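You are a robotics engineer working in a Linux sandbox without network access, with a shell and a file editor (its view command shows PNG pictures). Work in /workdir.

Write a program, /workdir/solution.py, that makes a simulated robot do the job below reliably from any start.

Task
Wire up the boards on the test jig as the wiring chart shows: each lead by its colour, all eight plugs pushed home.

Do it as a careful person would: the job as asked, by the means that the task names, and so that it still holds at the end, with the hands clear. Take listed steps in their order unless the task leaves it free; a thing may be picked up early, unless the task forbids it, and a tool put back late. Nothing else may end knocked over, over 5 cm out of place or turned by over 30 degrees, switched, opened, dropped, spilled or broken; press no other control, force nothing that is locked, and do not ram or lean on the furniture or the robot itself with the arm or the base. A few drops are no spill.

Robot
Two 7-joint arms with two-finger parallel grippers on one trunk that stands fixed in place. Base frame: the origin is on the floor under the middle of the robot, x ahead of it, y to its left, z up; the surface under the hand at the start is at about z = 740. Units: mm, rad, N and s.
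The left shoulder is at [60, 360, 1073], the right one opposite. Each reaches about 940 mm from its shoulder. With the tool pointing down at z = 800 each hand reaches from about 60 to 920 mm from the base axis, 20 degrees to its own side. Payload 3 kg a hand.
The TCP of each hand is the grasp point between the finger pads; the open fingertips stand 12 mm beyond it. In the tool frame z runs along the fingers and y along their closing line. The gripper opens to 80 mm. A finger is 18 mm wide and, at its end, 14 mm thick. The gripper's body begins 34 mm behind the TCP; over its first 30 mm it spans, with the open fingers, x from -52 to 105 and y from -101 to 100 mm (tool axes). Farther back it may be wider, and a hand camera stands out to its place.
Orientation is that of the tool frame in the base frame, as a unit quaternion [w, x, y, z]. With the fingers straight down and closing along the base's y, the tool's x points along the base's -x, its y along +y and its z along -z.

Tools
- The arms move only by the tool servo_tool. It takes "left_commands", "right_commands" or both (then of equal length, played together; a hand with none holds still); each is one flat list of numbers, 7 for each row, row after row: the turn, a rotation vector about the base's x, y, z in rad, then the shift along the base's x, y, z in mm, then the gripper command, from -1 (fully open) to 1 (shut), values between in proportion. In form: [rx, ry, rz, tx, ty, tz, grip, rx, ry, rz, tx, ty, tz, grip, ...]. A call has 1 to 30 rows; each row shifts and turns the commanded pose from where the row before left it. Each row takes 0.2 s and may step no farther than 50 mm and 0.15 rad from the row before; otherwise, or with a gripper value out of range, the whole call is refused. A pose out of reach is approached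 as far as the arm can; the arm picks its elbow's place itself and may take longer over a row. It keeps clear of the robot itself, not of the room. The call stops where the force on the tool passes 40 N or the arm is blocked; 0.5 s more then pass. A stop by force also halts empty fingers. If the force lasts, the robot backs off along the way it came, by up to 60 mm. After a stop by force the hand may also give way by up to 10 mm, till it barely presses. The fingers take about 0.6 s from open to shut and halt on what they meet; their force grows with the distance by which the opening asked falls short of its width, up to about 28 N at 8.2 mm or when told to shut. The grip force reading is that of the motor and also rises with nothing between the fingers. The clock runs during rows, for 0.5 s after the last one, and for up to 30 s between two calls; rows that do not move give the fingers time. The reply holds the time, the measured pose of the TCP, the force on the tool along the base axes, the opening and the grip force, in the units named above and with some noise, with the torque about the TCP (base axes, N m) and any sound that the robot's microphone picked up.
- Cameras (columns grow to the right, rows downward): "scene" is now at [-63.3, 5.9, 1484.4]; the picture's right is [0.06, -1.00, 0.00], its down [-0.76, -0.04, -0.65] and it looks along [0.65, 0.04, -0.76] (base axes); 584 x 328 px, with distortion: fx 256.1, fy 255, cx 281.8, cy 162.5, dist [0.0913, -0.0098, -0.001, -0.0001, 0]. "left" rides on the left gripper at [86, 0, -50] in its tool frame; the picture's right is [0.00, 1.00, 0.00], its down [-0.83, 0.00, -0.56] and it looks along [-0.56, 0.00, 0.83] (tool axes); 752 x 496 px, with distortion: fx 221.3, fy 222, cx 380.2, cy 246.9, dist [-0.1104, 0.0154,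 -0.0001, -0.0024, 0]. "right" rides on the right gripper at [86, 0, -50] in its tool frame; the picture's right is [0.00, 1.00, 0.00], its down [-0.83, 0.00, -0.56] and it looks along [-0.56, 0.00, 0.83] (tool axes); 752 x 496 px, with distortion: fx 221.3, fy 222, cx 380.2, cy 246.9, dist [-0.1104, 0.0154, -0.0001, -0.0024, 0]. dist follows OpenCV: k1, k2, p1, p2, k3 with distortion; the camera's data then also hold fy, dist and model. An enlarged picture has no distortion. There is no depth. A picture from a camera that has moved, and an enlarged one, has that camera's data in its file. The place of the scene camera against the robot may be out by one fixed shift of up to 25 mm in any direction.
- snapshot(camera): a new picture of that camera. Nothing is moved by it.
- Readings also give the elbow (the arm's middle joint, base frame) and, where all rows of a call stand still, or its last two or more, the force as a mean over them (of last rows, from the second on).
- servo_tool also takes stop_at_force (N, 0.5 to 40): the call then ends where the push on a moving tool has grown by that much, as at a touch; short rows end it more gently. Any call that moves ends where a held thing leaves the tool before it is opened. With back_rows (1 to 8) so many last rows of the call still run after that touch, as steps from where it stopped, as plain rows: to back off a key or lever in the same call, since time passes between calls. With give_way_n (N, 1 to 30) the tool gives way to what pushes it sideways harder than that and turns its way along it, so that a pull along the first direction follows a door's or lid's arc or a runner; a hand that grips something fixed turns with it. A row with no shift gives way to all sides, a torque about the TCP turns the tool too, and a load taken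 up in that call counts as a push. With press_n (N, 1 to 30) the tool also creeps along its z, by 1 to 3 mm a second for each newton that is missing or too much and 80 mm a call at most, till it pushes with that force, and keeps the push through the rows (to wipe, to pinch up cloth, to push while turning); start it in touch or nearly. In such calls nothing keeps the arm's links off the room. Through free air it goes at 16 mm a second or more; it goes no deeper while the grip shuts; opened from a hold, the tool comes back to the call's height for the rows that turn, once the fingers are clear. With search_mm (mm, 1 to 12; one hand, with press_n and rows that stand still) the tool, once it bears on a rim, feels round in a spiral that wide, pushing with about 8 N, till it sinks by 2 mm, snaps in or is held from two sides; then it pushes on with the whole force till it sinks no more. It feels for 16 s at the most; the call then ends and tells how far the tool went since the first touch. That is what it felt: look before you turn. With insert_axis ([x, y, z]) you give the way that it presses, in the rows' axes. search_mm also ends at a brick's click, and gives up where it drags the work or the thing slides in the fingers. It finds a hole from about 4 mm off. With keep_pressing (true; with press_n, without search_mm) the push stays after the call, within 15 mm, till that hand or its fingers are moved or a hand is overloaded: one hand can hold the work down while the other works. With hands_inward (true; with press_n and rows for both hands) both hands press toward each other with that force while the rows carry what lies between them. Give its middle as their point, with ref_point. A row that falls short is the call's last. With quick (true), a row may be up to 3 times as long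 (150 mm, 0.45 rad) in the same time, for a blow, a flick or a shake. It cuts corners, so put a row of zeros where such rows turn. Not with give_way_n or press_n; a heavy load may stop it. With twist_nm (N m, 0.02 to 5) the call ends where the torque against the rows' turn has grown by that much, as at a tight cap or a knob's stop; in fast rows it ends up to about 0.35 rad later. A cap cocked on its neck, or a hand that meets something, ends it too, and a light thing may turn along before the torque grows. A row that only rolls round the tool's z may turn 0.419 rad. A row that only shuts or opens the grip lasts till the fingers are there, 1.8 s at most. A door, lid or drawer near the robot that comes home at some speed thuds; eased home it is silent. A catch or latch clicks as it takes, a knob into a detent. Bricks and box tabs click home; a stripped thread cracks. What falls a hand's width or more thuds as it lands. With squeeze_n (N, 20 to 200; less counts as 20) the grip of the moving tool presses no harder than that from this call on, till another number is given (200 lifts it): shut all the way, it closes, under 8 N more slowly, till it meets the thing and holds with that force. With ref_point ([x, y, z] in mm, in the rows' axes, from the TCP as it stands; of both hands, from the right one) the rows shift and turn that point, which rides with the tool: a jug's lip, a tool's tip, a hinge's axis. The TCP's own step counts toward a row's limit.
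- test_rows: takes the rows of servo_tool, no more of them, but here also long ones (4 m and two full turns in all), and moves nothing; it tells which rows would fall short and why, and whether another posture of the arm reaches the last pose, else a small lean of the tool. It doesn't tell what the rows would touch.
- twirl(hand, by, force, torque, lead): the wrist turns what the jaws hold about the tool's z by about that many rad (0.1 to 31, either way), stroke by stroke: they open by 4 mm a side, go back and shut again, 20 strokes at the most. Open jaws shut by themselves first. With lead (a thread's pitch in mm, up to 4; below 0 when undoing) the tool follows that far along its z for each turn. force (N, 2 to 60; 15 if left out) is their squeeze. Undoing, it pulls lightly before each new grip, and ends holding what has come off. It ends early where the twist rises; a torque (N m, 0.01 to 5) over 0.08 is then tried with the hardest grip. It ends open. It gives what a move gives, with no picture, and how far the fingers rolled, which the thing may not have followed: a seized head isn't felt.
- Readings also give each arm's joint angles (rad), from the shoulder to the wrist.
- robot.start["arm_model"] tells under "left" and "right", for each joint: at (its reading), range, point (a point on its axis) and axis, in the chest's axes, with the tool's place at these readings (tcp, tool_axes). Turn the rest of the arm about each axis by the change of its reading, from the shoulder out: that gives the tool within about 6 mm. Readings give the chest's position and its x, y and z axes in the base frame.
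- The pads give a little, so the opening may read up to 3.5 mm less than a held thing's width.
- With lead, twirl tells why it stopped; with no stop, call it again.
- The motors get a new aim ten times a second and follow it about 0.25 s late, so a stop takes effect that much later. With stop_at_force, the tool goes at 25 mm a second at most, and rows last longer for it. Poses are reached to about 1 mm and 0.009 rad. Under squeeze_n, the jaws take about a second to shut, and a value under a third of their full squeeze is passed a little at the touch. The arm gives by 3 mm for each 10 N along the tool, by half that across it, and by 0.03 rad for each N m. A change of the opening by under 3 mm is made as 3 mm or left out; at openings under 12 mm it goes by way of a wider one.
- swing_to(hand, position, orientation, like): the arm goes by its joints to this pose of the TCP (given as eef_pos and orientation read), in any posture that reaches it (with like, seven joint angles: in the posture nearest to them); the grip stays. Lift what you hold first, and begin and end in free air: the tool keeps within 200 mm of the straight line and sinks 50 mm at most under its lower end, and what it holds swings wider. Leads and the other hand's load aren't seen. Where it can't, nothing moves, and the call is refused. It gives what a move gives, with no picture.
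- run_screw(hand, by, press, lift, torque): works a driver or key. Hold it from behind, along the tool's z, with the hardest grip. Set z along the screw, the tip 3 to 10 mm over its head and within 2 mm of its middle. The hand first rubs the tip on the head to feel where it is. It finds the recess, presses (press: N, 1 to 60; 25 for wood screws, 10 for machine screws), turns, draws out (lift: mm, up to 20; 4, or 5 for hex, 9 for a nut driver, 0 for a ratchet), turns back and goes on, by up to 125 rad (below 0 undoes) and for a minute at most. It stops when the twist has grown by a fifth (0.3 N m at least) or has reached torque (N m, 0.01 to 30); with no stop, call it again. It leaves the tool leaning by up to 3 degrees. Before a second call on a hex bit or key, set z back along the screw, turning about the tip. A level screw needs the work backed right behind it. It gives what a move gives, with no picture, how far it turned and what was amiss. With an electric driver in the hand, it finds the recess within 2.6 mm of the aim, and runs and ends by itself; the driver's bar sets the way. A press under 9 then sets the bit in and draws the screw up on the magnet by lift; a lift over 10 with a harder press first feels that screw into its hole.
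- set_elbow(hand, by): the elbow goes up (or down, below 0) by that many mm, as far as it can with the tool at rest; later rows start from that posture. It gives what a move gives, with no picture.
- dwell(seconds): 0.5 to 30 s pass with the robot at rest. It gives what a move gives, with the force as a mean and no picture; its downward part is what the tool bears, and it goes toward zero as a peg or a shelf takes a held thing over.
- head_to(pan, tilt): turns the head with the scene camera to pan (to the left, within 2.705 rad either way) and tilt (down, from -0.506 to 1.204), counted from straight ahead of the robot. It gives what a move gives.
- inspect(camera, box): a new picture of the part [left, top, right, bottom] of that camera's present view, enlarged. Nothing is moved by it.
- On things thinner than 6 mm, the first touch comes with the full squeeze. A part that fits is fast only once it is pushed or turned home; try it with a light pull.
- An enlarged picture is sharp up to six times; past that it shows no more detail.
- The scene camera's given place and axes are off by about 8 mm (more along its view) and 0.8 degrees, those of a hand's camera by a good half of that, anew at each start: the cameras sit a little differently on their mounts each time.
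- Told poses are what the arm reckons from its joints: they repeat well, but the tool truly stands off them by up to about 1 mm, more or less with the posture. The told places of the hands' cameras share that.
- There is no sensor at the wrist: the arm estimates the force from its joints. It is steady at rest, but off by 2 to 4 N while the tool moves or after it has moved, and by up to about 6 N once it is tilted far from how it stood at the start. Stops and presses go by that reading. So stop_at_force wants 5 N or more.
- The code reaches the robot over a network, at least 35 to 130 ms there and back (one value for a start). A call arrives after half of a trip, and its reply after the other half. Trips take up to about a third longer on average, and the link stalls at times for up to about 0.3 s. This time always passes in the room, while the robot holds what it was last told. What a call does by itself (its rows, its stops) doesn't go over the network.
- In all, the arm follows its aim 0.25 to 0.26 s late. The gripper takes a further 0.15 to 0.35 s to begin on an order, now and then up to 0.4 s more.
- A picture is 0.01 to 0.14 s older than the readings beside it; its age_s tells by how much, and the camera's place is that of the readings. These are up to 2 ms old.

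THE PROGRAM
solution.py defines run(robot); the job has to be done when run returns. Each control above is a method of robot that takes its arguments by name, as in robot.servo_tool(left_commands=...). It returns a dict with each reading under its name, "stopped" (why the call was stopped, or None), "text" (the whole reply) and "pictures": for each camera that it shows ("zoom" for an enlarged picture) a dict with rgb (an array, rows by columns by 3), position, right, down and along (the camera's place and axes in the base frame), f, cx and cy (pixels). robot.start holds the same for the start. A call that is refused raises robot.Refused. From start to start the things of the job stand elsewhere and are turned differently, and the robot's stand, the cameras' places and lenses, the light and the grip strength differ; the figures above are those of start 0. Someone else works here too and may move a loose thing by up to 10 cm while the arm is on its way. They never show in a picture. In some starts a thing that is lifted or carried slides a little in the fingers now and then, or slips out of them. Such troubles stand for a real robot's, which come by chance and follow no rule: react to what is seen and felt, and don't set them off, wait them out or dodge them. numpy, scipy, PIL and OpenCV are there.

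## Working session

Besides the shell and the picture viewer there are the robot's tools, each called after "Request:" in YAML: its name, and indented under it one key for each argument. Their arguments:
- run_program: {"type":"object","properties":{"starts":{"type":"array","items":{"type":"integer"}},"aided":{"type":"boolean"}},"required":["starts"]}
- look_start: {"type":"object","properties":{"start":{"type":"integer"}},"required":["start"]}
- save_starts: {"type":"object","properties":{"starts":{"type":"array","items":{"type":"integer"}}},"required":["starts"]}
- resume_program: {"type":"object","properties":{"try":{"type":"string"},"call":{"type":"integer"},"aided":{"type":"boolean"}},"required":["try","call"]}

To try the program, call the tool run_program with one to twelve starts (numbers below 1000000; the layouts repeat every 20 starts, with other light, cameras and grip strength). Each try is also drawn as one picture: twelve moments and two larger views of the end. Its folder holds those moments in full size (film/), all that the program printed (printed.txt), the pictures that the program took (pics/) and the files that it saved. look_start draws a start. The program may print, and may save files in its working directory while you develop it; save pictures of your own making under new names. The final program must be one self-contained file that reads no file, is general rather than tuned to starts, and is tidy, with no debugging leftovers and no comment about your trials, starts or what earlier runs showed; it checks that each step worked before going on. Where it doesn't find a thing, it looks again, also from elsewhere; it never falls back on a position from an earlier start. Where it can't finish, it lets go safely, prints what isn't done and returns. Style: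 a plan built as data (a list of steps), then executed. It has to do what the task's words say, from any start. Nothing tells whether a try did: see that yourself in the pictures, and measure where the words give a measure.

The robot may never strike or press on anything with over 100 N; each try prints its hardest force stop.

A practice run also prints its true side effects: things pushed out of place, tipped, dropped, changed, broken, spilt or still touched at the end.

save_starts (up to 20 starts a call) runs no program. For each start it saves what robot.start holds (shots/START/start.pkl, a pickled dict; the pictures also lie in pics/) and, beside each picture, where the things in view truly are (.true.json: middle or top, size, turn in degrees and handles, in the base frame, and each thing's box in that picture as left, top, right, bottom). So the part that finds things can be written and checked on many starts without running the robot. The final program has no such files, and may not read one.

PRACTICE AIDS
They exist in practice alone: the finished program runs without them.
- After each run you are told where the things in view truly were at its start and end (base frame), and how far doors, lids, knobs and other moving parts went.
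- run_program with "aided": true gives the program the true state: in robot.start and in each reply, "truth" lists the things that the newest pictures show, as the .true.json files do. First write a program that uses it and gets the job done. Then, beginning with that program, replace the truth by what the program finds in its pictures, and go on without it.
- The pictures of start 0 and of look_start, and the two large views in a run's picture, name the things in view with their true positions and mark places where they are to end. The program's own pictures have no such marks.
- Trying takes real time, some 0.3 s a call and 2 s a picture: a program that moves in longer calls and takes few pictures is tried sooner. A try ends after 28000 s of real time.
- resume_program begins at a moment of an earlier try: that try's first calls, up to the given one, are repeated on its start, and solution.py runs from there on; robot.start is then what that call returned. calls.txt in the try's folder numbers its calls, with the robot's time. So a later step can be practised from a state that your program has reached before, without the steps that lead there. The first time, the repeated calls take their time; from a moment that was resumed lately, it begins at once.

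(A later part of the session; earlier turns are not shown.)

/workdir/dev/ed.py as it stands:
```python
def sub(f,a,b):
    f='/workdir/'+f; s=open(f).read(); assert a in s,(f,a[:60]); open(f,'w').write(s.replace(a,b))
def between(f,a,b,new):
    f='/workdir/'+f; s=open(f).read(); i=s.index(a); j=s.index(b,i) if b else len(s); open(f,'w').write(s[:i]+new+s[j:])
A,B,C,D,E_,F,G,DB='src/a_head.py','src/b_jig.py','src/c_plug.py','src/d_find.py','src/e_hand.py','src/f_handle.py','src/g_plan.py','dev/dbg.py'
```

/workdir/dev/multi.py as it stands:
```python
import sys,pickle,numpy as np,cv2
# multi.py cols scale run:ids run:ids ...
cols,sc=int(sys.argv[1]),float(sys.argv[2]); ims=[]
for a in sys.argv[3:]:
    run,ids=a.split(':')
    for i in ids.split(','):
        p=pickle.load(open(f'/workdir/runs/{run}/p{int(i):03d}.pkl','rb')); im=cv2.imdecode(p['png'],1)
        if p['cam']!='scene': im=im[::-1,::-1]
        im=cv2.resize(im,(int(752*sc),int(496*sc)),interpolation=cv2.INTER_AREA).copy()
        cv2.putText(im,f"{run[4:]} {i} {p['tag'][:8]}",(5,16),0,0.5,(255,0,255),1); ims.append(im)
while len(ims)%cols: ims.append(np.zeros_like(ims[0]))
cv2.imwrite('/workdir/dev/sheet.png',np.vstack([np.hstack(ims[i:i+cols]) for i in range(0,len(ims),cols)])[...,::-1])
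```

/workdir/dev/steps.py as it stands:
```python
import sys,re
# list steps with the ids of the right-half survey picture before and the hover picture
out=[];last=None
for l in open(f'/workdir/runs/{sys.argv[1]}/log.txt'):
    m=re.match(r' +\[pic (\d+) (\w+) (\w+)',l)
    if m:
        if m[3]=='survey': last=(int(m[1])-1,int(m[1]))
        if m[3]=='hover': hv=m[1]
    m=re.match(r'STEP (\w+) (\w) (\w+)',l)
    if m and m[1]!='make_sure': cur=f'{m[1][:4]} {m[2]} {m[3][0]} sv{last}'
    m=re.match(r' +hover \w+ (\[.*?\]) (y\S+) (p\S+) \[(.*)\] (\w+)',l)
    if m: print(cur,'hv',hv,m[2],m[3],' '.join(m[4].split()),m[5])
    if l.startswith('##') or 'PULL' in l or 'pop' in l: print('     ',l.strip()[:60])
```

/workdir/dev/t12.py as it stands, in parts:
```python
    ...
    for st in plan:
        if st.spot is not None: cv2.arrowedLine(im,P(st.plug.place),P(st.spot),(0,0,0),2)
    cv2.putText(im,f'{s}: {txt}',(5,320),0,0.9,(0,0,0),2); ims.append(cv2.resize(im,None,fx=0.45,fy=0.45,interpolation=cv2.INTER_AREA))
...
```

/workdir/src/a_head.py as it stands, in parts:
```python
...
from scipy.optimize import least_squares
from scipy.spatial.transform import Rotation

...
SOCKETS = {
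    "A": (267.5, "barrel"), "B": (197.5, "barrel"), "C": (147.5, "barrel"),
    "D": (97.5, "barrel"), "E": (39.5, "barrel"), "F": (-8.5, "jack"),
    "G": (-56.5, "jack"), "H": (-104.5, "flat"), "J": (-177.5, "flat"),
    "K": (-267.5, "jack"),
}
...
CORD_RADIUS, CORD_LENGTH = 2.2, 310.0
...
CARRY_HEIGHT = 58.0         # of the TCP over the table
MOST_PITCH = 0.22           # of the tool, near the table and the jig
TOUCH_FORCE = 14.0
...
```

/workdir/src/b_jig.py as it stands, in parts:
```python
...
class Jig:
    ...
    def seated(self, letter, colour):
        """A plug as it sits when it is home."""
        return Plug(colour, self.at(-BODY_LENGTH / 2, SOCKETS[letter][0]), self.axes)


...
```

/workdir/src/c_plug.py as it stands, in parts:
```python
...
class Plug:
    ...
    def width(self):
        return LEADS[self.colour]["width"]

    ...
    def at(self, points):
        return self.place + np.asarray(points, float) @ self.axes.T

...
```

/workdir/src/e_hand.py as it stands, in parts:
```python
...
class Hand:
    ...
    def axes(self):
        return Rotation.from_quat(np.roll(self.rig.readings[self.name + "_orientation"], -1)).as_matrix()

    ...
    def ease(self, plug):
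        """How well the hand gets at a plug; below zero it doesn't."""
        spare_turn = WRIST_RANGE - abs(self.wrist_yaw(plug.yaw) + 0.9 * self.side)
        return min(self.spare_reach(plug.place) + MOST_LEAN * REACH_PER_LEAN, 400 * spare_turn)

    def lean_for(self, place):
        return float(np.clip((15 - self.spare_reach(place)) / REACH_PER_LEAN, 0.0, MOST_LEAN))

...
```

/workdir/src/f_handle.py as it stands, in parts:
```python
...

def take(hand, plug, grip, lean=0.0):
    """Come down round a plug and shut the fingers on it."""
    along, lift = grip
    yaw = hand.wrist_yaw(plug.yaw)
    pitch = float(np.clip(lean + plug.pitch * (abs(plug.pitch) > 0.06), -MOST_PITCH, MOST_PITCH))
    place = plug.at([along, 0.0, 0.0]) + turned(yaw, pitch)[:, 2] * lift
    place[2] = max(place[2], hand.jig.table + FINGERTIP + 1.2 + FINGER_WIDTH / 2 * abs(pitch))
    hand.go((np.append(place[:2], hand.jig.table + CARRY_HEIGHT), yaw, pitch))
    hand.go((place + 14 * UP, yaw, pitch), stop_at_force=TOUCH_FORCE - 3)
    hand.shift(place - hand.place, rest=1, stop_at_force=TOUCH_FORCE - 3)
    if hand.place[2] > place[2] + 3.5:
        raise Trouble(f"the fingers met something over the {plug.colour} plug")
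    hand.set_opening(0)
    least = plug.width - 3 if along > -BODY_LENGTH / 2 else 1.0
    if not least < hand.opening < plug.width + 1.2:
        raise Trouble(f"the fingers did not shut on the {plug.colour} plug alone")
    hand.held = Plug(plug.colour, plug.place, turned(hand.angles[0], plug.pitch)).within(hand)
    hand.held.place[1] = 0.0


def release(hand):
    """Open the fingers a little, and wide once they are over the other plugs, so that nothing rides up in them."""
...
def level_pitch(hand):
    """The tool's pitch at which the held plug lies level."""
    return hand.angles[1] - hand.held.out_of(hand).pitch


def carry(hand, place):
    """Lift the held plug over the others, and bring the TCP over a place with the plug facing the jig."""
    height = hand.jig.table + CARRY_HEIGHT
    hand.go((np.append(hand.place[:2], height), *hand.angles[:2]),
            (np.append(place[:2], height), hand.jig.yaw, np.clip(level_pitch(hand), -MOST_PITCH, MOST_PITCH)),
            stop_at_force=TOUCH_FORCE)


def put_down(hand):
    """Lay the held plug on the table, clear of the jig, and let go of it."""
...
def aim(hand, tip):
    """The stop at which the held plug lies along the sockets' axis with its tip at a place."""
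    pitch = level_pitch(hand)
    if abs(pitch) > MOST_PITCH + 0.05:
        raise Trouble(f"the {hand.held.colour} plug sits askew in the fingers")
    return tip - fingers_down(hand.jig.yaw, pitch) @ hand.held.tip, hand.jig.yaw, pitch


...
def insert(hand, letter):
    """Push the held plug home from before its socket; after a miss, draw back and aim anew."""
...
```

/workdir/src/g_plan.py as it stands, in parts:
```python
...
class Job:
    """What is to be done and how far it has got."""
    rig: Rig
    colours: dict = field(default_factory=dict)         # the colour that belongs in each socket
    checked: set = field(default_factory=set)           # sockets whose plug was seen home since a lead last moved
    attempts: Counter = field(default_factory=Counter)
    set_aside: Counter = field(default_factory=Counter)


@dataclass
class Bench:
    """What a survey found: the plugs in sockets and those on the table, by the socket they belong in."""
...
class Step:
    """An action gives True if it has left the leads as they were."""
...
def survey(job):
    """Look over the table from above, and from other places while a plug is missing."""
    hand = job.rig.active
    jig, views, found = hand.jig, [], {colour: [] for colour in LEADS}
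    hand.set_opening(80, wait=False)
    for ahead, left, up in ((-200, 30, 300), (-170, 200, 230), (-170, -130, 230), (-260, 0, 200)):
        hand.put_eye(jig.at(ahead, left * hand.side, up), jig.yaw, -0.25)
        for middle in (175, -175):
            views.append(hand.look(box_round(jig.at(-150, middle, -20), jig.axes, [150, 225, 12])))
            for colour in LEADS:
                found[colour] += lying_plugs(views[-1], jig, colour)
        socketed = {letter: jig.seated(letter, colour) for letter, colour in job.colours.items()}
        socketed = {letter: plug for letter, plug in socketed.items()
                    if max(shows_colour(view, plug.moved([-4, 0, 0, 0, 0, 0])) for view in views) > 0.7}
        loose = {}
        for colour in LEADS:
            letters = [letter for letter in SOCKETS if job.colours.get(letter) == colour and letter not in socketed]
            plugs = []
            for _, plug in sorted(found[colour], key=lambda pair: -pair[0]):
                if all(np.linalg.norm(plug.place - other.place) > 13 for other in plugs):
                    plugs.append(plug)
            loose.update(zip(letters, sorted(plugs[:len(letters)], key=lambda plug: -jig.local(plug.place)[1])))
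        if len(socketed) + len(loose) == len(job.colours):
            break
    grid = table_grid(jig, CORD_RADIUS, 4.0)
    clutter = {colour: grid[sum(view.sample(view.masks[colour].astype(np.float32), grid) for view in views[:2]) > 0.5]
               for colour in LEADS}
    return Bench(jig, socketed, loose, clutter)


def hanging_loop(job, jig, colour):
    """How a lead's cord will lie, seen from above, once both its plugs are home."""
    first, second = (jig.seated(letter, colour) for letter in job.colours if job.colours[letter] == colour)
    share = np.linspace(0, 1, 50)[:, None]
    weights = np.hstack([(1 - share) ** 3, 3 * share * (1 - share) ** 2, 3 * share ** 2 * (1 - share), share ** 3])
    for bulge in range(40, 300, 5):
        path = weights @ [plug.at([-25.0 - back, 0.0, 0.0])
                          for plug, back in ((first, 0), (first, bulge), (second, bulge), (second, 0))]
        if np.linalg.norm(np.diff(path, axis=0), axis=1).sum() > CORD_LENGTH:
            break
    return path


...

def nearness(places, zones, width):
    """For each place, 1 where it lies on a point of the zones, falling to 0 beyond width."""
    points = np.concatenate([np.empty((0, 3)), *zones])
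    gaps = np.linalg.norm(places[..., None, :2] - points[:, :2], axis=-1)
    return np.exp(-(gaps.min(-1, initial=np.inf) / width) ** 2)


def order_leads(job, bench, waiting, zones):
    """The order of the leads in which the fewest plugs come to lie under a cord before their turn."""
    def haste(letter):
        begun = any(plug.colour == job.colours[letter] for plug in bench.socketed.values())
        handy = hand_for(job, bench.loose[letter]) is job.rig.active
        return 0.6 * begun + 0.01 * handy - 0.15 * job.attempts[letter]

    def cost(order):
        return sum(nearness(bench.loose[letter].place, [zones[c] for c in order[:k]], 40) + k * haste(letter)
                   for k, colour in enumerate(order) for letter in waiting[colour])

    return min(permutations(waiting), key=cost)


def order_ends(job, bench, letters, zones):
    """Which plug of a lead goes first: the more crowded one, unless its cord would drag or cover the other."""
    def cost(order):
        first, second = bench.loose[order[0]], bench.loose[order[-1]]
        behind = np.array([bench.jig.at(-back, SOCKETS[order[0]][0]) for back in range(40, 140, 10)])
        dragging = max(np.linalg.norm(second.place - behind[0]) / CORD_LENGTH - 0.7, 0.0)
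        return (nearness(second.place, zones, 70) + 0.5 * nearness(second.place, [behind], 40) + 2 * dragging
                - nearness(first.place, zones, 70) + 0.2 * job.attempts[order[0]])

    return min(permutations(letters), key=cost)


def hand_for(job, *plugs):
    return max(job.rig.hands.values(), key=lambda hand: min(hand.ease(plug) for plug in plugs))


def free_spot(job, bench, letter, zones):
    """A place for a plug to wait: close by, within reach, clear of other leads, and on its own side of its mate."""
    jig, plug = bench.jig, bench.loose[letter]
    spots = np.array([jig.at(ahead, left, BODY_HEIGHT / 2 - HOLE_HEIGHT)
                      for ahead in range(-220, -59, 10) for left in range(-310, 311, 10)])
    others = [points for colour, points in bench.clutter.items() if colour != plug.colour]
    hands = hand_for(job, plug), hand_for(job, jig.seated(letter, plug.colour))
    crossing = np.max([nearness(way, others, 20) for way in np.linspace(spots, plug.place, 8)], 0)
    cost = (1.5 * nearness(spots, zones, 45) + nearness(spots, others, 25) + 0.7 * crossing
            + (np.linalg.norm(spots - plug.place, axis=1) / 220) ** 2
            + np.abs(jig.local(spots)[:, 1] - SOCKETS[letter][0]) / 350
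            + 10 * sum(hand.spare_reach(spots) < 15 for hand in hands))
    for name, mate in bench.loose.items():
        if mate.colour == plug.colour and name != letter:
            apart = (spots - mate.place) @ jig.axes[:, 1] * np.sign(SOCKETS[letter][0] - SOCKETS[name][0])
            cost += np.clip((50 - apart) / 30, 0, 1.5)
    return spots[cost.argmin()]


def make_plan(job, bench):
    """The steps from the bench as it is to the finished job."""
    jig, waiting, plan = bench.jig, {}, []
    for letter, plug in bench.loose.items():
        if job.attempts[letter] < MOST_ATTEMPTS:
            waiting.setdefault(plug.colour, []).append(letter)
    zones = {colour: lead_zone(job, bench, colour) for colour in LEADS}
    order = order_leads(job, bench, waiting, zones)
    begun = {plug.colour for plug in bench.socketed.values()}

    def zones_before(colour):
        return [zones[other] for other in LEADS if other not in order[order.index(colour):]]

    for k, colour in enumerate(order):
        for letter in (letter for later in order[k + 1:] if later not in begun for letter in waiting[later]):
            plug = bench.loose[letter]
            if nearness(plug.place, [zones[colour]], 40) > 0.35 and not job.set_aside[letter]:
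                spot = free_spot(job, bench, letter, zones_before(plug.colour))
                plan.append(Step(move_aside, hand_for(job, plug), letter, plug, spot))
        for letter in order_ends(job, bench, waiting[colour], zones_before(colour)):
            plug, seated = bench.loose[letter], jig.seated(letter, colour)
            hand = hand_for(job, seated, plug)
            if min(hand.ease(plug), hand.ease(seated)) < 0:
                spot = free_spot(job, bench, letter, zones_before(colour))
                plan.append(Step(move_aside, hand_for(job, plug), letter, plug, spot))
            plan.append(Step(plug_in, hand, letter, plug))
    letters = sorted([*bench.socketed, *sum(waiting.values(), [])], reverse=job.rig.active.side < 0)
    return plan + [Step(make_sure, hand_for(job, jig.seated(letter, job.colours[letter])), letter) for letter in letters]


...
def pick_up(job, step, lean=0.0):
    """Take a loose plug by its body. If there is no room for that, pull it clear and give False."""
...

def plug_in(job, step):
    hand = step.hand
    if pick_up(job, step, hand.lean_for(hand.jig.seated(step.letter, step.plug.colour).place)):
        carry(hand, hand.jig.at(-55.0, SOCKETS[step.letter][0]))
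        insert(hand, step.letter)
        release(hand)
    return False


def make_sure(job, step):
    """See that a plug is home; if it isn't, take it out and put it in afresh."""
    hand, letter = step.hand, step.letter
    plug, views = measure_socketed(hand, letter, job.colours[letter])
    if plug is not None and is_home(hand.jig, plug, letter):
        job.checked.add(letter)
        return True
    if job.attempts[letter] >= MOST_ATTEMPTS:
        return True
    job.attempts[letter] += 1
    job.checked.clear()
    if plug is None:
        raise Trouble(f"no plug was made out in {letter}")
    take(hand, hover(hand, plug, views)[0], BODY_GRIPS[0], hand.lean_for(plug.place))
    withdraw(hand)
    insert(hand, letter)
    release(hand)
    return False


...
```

View /workdir/dev/sheet.png

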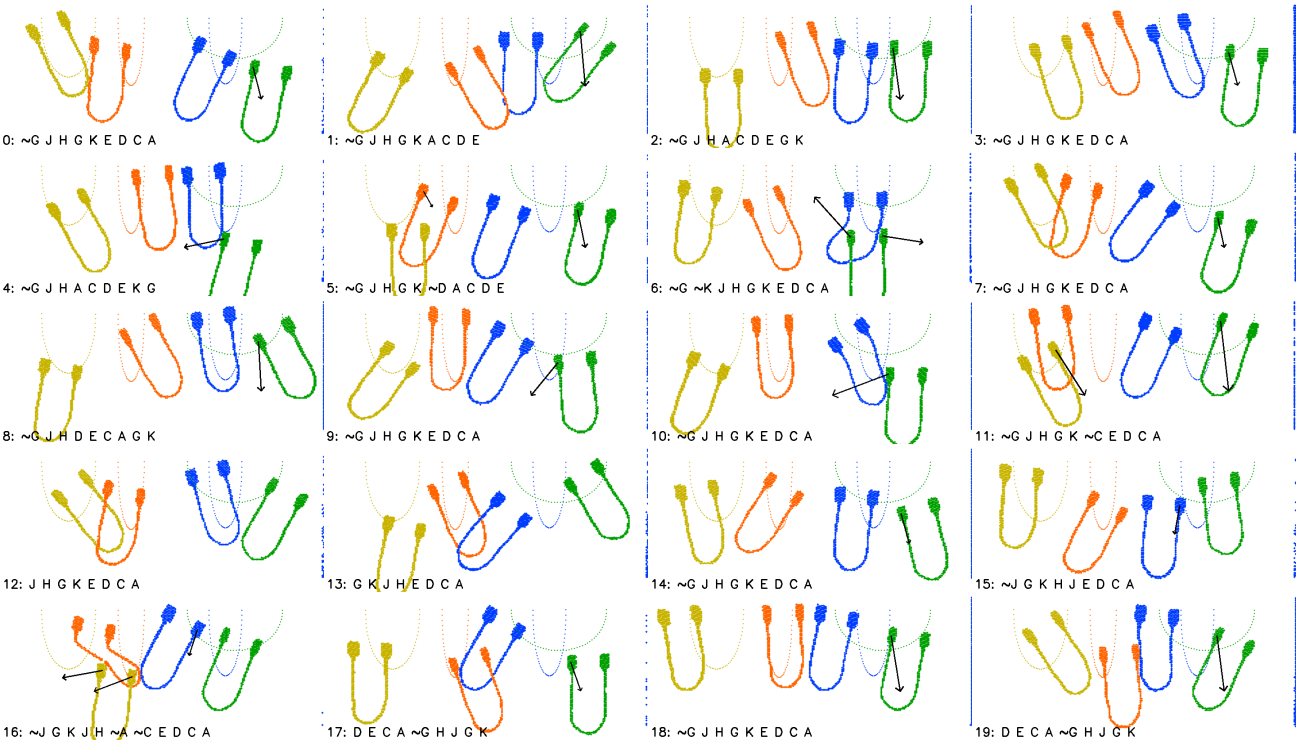

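```bash
cd /workdir/dev && for r in 021_start36 021_start39 021_start24; do echo == $r; python3 steps.py $r | cut -c1-170; done
```

```text
== 021_start36
move J r sv(14, 15) hv 18 y-29 p-0 0. 0. 0. 0. 0. 0. 0. 0. 0. 0. 0. 0. False
move H r sv(19, 20) hv 23 y-19 p-0 0. 0. 0. 0. 0. 0. 0. 0. 0. 0. 0. 0. False
plug G r sv(24, 25) hv 28 y-20 p-0 0. 0. 0. 0. 0. 0. 0. 38.2 0. 27.5 174.9 281.1 False
plug K r sv(31, 32) hv 35 y-51 p0 0. 0. 0. 0. 0. 0. 0. 0. 0. 0. 0. 0. False
move A l sv(38, 39) hv 42 y-11 p0 4.5 4.3 3.6 3.6 3.5 2.7 2.7 1. 1.8 0. 0. 0. False
      PULL
move C l sv(43, 44) hv 47 y-7 p0 1. 1. 1.6 0. 0. 0.6 8.2 9.1 5.6 6.3 0. 0. True
plug E l sv(48, 49) hv 52 y-13 p0 0. 0. 0. 0. 0. 0. 0. 0. 0. 0. 1. 1. False
plug D l sv(55, 56) hv 59 y14 p-0 0. 0. 0. 0. 0. 0. 0. 0. 0. 0. 1. 1. False
plug C l sv(62, 63) hv 66 y-3 p0 0. 0. 0. 0. 0. 0. 0. 0. 0. 0. 0. 0. False
plug A l sv(69, 70) hv 73 y78 p-0 0. 0. 0. 0. 0. 0. 0. 0. 0. 0. 0. 0. False
plug J r sv(76, 77) hv 80 y-8 p-0 1. 2.6 0. 0. 0.9 0. 40.3 39.9 36.1 36.4 0. 0. True
plug H r sv(83, 84) hv 87 y20 p-0 5. 7.2 3.7 4.1 6.3 2.8 6. 1. 5.2 0. 0.7 0. False
      ## Taking stock again: the right hand was stopped: stopped i
plug H r sv(88, 89) hv 92 y20 p-0 2.5 2.4 3.6 1.6 1.5 2.8 1.6 0. 0.6 0. 0. 0. False
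      PULL
plug H r sv(93, 94) hv 97 y47 p-0 0. 0. 0. 0. 0. 0. 0. 0. 0. 0. 0. 0. False
plug H r sv(93, 94) hv 110 y1 p-0 0. 0. 0. 0. 0. 0. 0. 0. 0. 0. 1. 1. False
      [call 377 right [705.6, -51.6, 779.0] F [3.5, 0.2, -0.8] ope
      ## All eight plugs are home.
      ## ~J ~H G K ~A pull ~C E D C A J H H pull H ?K ?J ?H ?G POP
== 021_start39
move J r sv(14, 15) hv 18 y-7 p0 0. 0. 0. 0. 0. 0. 0. 0. 0. 0. 0. 0. False
plug G r sv(19, 20) hv 23 y-23 p-0 0. 0. 0. 0. 0. 0. 0. 0. 0. 0. 0. 0. False
plug K r sv(26, 27) hv 30 y-62 p0 0. 0. 0. 0. 0. 0. 0. 0. 0. 0. 0. 0. False
plug E l sv(33, 34) hv 37 y-13 p0 59.8 55.5 57.2 49. 47.2 45.1 29. 1.2 26. 0.2 0. 0. False
      PULL
plug A l sv(38, 39) hv 42 y32 p0 0. 0. 0. 0. 0. 0. 0. 0. 0. 0. 0. 0. False
plug C l sv(45, 46) hv 49 y-13 p0 0. 0. 0. 0. 0. 0. 0. 0. 0. 0. 0. 0. False
plug D l sv(52, 53) hv 56 y-14 p0 0. 0. 0. 0. 0. 0. 0. 0. 0. 0. 0. 0. False
plug E l sv(59, 60) hv 63 y-68 p0 3.9 1.9 4.9 2.9 0.9 3.9 0.8 0. 0. 0. 0. 0. False
plug H r sv(66, 67) hv 70 y-16 p-0 0. 0. 0. 0. 0. 0. 0. 0. 0. 0. 0. 0. False
plug J r sv(73, 74) hv 77 y77 p0 14.9 17.6 10.5 14.1 16.7 9.6 18.6 14.8 17.7 13.8 7.5 4.2 True
      PULL
      [call 263 right [611.3, -97.7, 756.4] F [2.3, 1.1, 10.3] ope
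plug J r sv(78, 79) hv 82 y33 p-0 0. 0. 0. 0. 0. 0. 0.1 36.5 0. 27.2 145.3 150.7 False
plug H r sv(85, 86) hv 89 y90 p-0 3.6 2.5 4.2 2.6 1.6 3.3 0.9 0. 0. 0. 0. 0. False
      ## All eight plugs are home.
      ## ~J G K E pull A C D E H J pull POP J H ?K ?J ?H ?G ?E ?D 
== 021_start24
move G r sv(14, 15) hv 18 y-12 p-0 1. 1. 1. 0. 0. 0. 1. 1. 0. 0. 1. 0. False
plug J r sv(19, 20) hv 23 y8 p-0 0. 0. 0. 0. 0. 0. 0. 0. 0. 0. 0. 0. False
plug H r sv(26, 27) hv 30 y23 p-0 6.2 6.2 6.2 5.2 5.2 5.2 1.4 0. 0.4 0. 0. 0. False
      PULL
plug H r sv(31, 32) hv 35 y48 p0 0. 0. 0. 0. 0. 0. 0. 0. 0. 0. 0. 0. False
plug A l sv(38, 39) hv 42 y26 p0 0. 0. 0. 0. 0. 0. 0. 0. 0. 0. 0. 0. False
plug C l sv(45, 46) hv 49 y-31 p1 0. 0. 0. 0. 0. 0. 0. 0. 0. 0. 0. 0. False
plug D l sv(52, 53) hv 56 y7 p0 0. 0. 0. 0. 0. 0. 0. 0. 0. 0. 0. 0. False
plug E l sv(59, 60) hv 63 y-13 p0 0. 0. 0. 0. 0. 0. 0. 0. 0. 0. 0. 0. False
plug K r sv(66, 67) hv 70 y-24 p0 0. 0. 0. 0. 0. 0. 0. 0. 0. 0. 0. 0. False
plug G r sv(73, 74) hv 77 y96 p0 0. 0. 0. 0. 0. 0. 0. 0. 0. 0. 0. 1. False
      ## All eight plugs are home.
      ## ~G J H pull H A C D E K G ?K ?J ?H ?G ?E ?D ?C ?A | t 471
```

```bash
cd /workdir/dev && python3 multi.py 4 0.45 021_start36:20,25,32,77,84,87,89,94 021_start39:15,20,27,34,67,74,79,86 021_start24:15,20,27,30; sed -n '/pic 108/,/pic 113/p' ../runs/021_start36/log.txt | cut -c1-200 | head -30
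```

```text
  [pic 108 right look_from_both_sides call 368 t 583.1]
  [pic 109 right look_from_both_sides call 370 t 584.7]
    fit green [735.  -52.4 772.1] y1 p-0 0.97
    socket G (array([-1.1, -1.2,  0.3]), np.False_)
  [pic 110 right hover call 372 t 586.3]
    hover green [735.  -52.4 772.1] y1 p-0 [0. 0. 0. 0. 0. 0. 0. 0. 0. 0. 1. 1.] False
    took (-2.0, 7.0) 0.0 [733.5 -51.4 778.7] 13.2
  [call 377 right [705.6, -51.6, 779.0] F [3.5, 0.2, -0.8] open 13.2 ['heard: pop'] ]
  [pic 111 right sight_held call 379 t 595.3]
    fit green [695.  -53.3 771.2] y-0 p1 1.00
    held [ 1.1 -0.7 -7. ] pitch 0.5
    hole off [ 0.   0.  -0.1]
  [pic 112 right sight_held call 381 t 596.8]
    fit green [709.9 -51.8 771.9] y-0 p0 1.00
    held [ 1.2 -0.7 -6.6] pitch 0.8
    lined up [-3.7  0.3 -0.2]
  [call 384 right [734.6, -50.9, 779.7] F [-0.6, -0.3, 1.8] open 13.2 ['the right tool went since the first touch: [11.9, 0.0, 0.3]', 'heard: snap', 'stopped in row 2 (right hand): it sank and bears a
    push True green [13.6  0.2  0.8]
  [pic 113 right survey call 390 t 609.0]
```

View /workdir/dev/sheet.png

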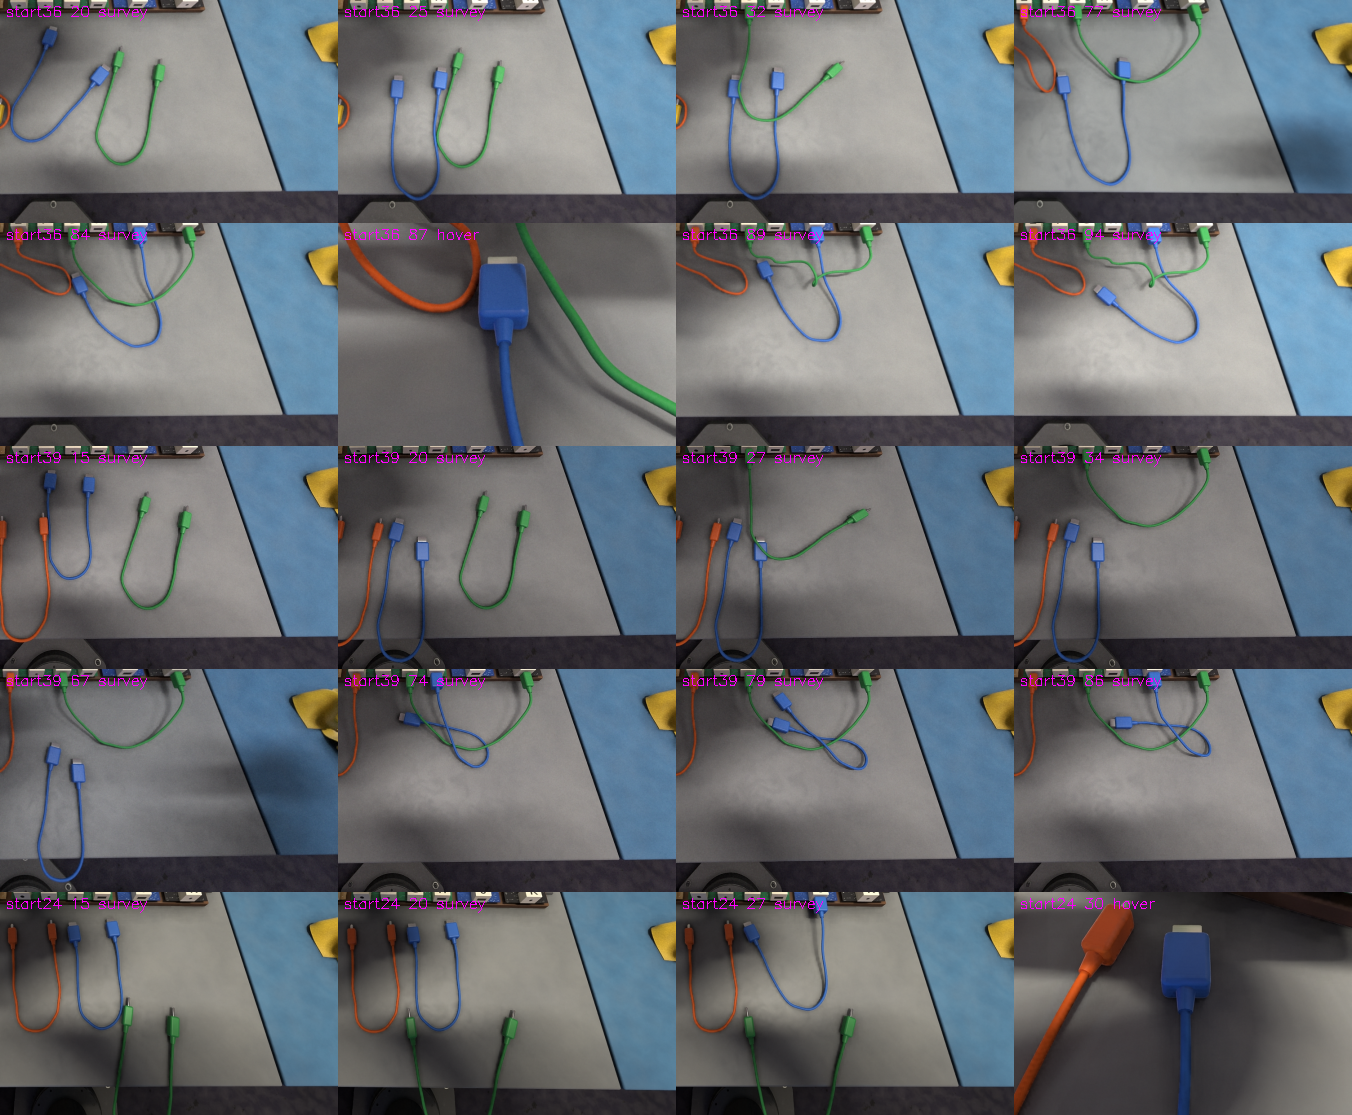

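```bash
cd /workdir/dev && cp -r ../src /workdir/dev/src_021 && cat > e6.py <<'EOF'
exec(open('ed.py').read())
sub(A,"from scipy.spatial.transform import Rotation","from scipy.spatial import cKDTree\nfrom scipy.spatial.transform import Rotation")
between(G,"def nearness(","def hand_for(",'''def nearness(places, zones, width):
    """For each place, 1 where it lies on a point of the zones, falling to 0 beyond width."""
    gaps, _ = cKDTree(np.concatenate([np.empty((0, 3)), *zones])[:, :2]).query(places[..., :2])
    return np.exp(-(gaps / width) ** 2)


def crossing(jig, letter, places, mate_letter, mate):
    """Above 0 where a plug bound for letter would, at these places, be on the wrong side of its mate or near it."""
    apart = (places - mate.place) @ jig.axes[:, 1] * np.sign(SOCKETS[letter][0] - SOCKETS[mate_letter][0])
    return np.clip((50 - apart) / 30, 0, 1.5)


def order_leads(job, bench, waiting, zones):
    """The order of the leads in which the fewest plugs and sockets come under a cord before their turn."""
    def haste(letter):
        begun = any(plug.colour == job.colours[letter] for plug in bench.socketed.values())
        handy = hand_for(job, bench.loose[letter]) is job.rig.active
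        return 0.6 * begun + 0.01 * handy - 0.15 * job.attempts[letter]

    def covered(letter, colours):
        spanned = any(min(job.sockets_of(colour)) < letter < max(job.sockets_of(colour)) for colour in colours)
        return nearness(bench.loose[letter].place, [zones[colour] for colour in colours], 40) + spanned

    return min(permutations(waiting), key=lambda order: sum(
        covered(letter, order[:k]) + k * haste(letter) for k, colour in enumerate(order) for letter in waiting[colour]))


def order_ends(job, bench, letters, zones):
    """Which plug of a lead goes first: the more crowded one, unless its cord would cross or drag the other."""
    def cost(order):
        first, second = bench.loose[order[0]], bench.loose[order[-1]]
        hole = bench.jig.hole(order[0])
        dragging = max(np.linalg.norm(second.place - bench.jig.at(-40, SOCKETS[order[0]][0])) / CORD_LENGTH - 0.7, 0.0)
        return (nearness(second.place, zones, 70) - nearness(first.place, zones, 70) + 2 * dragging
                + 1.5 * crossing(bench.jig, order[0], hole, order[-1], second) + 0.2 * job.attempts[order[0]])

    return min(permutations(letters), key=cost)


''')
sub(G,'''    set_aside: Counter = field(default_factory=Counter)
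''','''    set_aside: Counter = field(default_factory=Counter)

    def sockets_of(self, colour):
        return [letter for letter in SOCKETS if self.colours.get(letter) == colour]
''')
sub(G,"[letter for letter in SOCKETS if job.colours.get(letter) == colour and letter not in socketed]","[letter for letter in job.sockets_of(colour) if letter not in socketed]")
sub(G,"for letter in job.colours if job.colours[letter] == colour)","for letter in job.sockets_of(colour))")
sub(G,"    crossing = np.max([nearness(way","    blocked = np.max([nearness(way")
sub(G,"+ 0.7 * crossing","+ 0.7 * blocked")
sub(G,'''            apart = (spots - mate.place) @ jig.axes[:, 1] * np.sign(SOCKETS[letter][0] - SOCKETS[name][0])
            cost += np.clip((50 - apart) / 30, 0, 1.5)
''','''            cost += crossing(jig, letter, spots, name, mate)
''')
sub(G,'''            hand = hand_for(job, seated, plug)
            if min(hand.ease(plug), hand.ease(seated)) < 0:
                spot = free_spot(job, bench, letter, zones_before(colour))
                plan.append(Step(move_aside, hand_for(job, plug), letter, plug, spot))
            plan.append(Step(plug_in, hand, letter, plug))
''','''            hand, spot = hand_for(job, seated, plug), free_spot(job, bench, letter, zones_before(colour))
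            if min(hand.ease(plug), hand.ease(seated)) < 0:
                plan.append(Step(move_aside, hand_for(job, plug), letter, plug, spot))
            plan.append(Step(plug_in, hand, letter, plug, spot))
''')
between(G,"def plug_in(","def make_sure(",'''def plug_in(job, step):
    """Push a loose plug home; one that lay too tilted for that is laid flat on its spot instead."""
    hand = step.hand
    if not pick_up(job, step, hand.lean_for(hand.jig.seated(step.letter, step.plug.colour).place)):
        return False
    if abs(level_pitch(hand)) > MOST_PITCH:
        carry(hand, step.spot)
        put_down(hand)
    else:
        carry(hand, hand.jig.at(-55.0, SOCKETS[step.letter][0]))
        insert(hand, step.letter)
        release(hand)
    return False


''')
sub(F,'''def take(hand, plug, grip, lean=0.0):''','''def take(hand, plug, grip, pitch=0.0):''')
sub(F,'''    pitch = float(np.clip(lean + plug.pitch * (abs(plug.pitch) > 0.06), -MOST_PITCH, MOST_PITCH))
''','')
sub(F,"FINGER_WIDTH / 2 * abs(pitch))","FINGER_WIDTH / 2 * pitch)")
sub(F,"if abs(pitch) > MOST_PITCH + 0.05:","if abs(pitch) > MOST_PITCH + 0.03:")
sub(A,"MOST_PITCH = 0.22 ","MOST_PITCH = 0.25 ")
EOF
python3 e6.py && ./mk.sh dev/dbg.py 2>&1 | tail -2; cat mk.sh core.py; sed -i 's/if st.spot is not None/if st.action is move_aside/' t12.py; time python3 t12.py
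```

```text
built
#!/bin/bash
# mk.sh extra files...
cd /workdir; cat src/[a-y]_*.py > solution.py; for f in "$@"; do cat $f >> solution.py; done; python3 -m py_compile solution.py && echo built
import glob
for _f in sorted(glob.glob('/workdir/src/[a-y]_*.py')):
    exec(compile(open(_f).read(),_f,'exec'))
import pickle
np.set_printoptions(precision=2, suppress=True, linewidth=170)
def load(run,i):
    run=run.rstrip('/') if not run.endswith('/') else run[:-1]+'@'
    p=pickle.load(open(glob.glob(f'/workdir/runs/{run[:-1] if run[-1]=="@" else run+"*"}/p{i:03d}.pkl')[0],'rb'))
    if 'png' in p: p['rgb']=cv2.imdecode(p['png'],1)
    return p
def draw_fit(view,plug,im=None):
    im=view.rgb.copy() if im is None else im
    pts,_=outline(view,plug)
    for p in view.project(plug.at(pts)): cv2.circle(im,tuple(np.round(p).astype(int)),1,(255,0,255),-1)
    cv2.circle(im,tuple(np.round(view.project(plug.tip)).astype(int)),2,(0,255,255),-1)
    return im
def sheet(ims,cols,sc,name='sheet',flip=True):
    ims=[cv2.resize(np.ascontiguousarray(im[::-1,::-1] if flip else im),(int(752*sc),int(496*sc)),interpolation=cv2.INTER_AREA) for im in ims]
    while len(ims)%cols: ims.append(np.zeros_like(ims[0]))
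    cv2.imwrite(f'/workdir/dev/{name}.png',np.vstack([np.hstack(ims[i:i+cols]) for i in range(0,len(ims),cols)])[...,::-1])
0 8 ~G J H G K E D C A
1 8 ~G J H G K C A D E
2 8 ~G J H C A D E G K
3 8 ~G J H G K E D C A
4 8 ~G J H C A D E K G
5 8 ~G J H G K ~D C A E D
6 8 ~G ~K H J G K E D C A
7 8 ~G J H G K E D C A
8 8 ~G J H D E C A G K
9 8 ~G J H G K E D C A
10 8 ~G J H G K E D C A
11 8 ~G J H G K ~C E D C A
12 8 J H G K E D C A
13 8 ~G J H K G E D C A
14 8 ~G J H G K E D C A
15 8 ~G J H K G E D C A
16 8 ~G ~K J H G K ~A ~C E D C A
17 8 D E C A ~G J H G K
18 8 ~G J H G K E D C A
19 8 D E C A ~G J H G K
real	0m23.417s
user	0m23.466s
sys	0m0.092s
```

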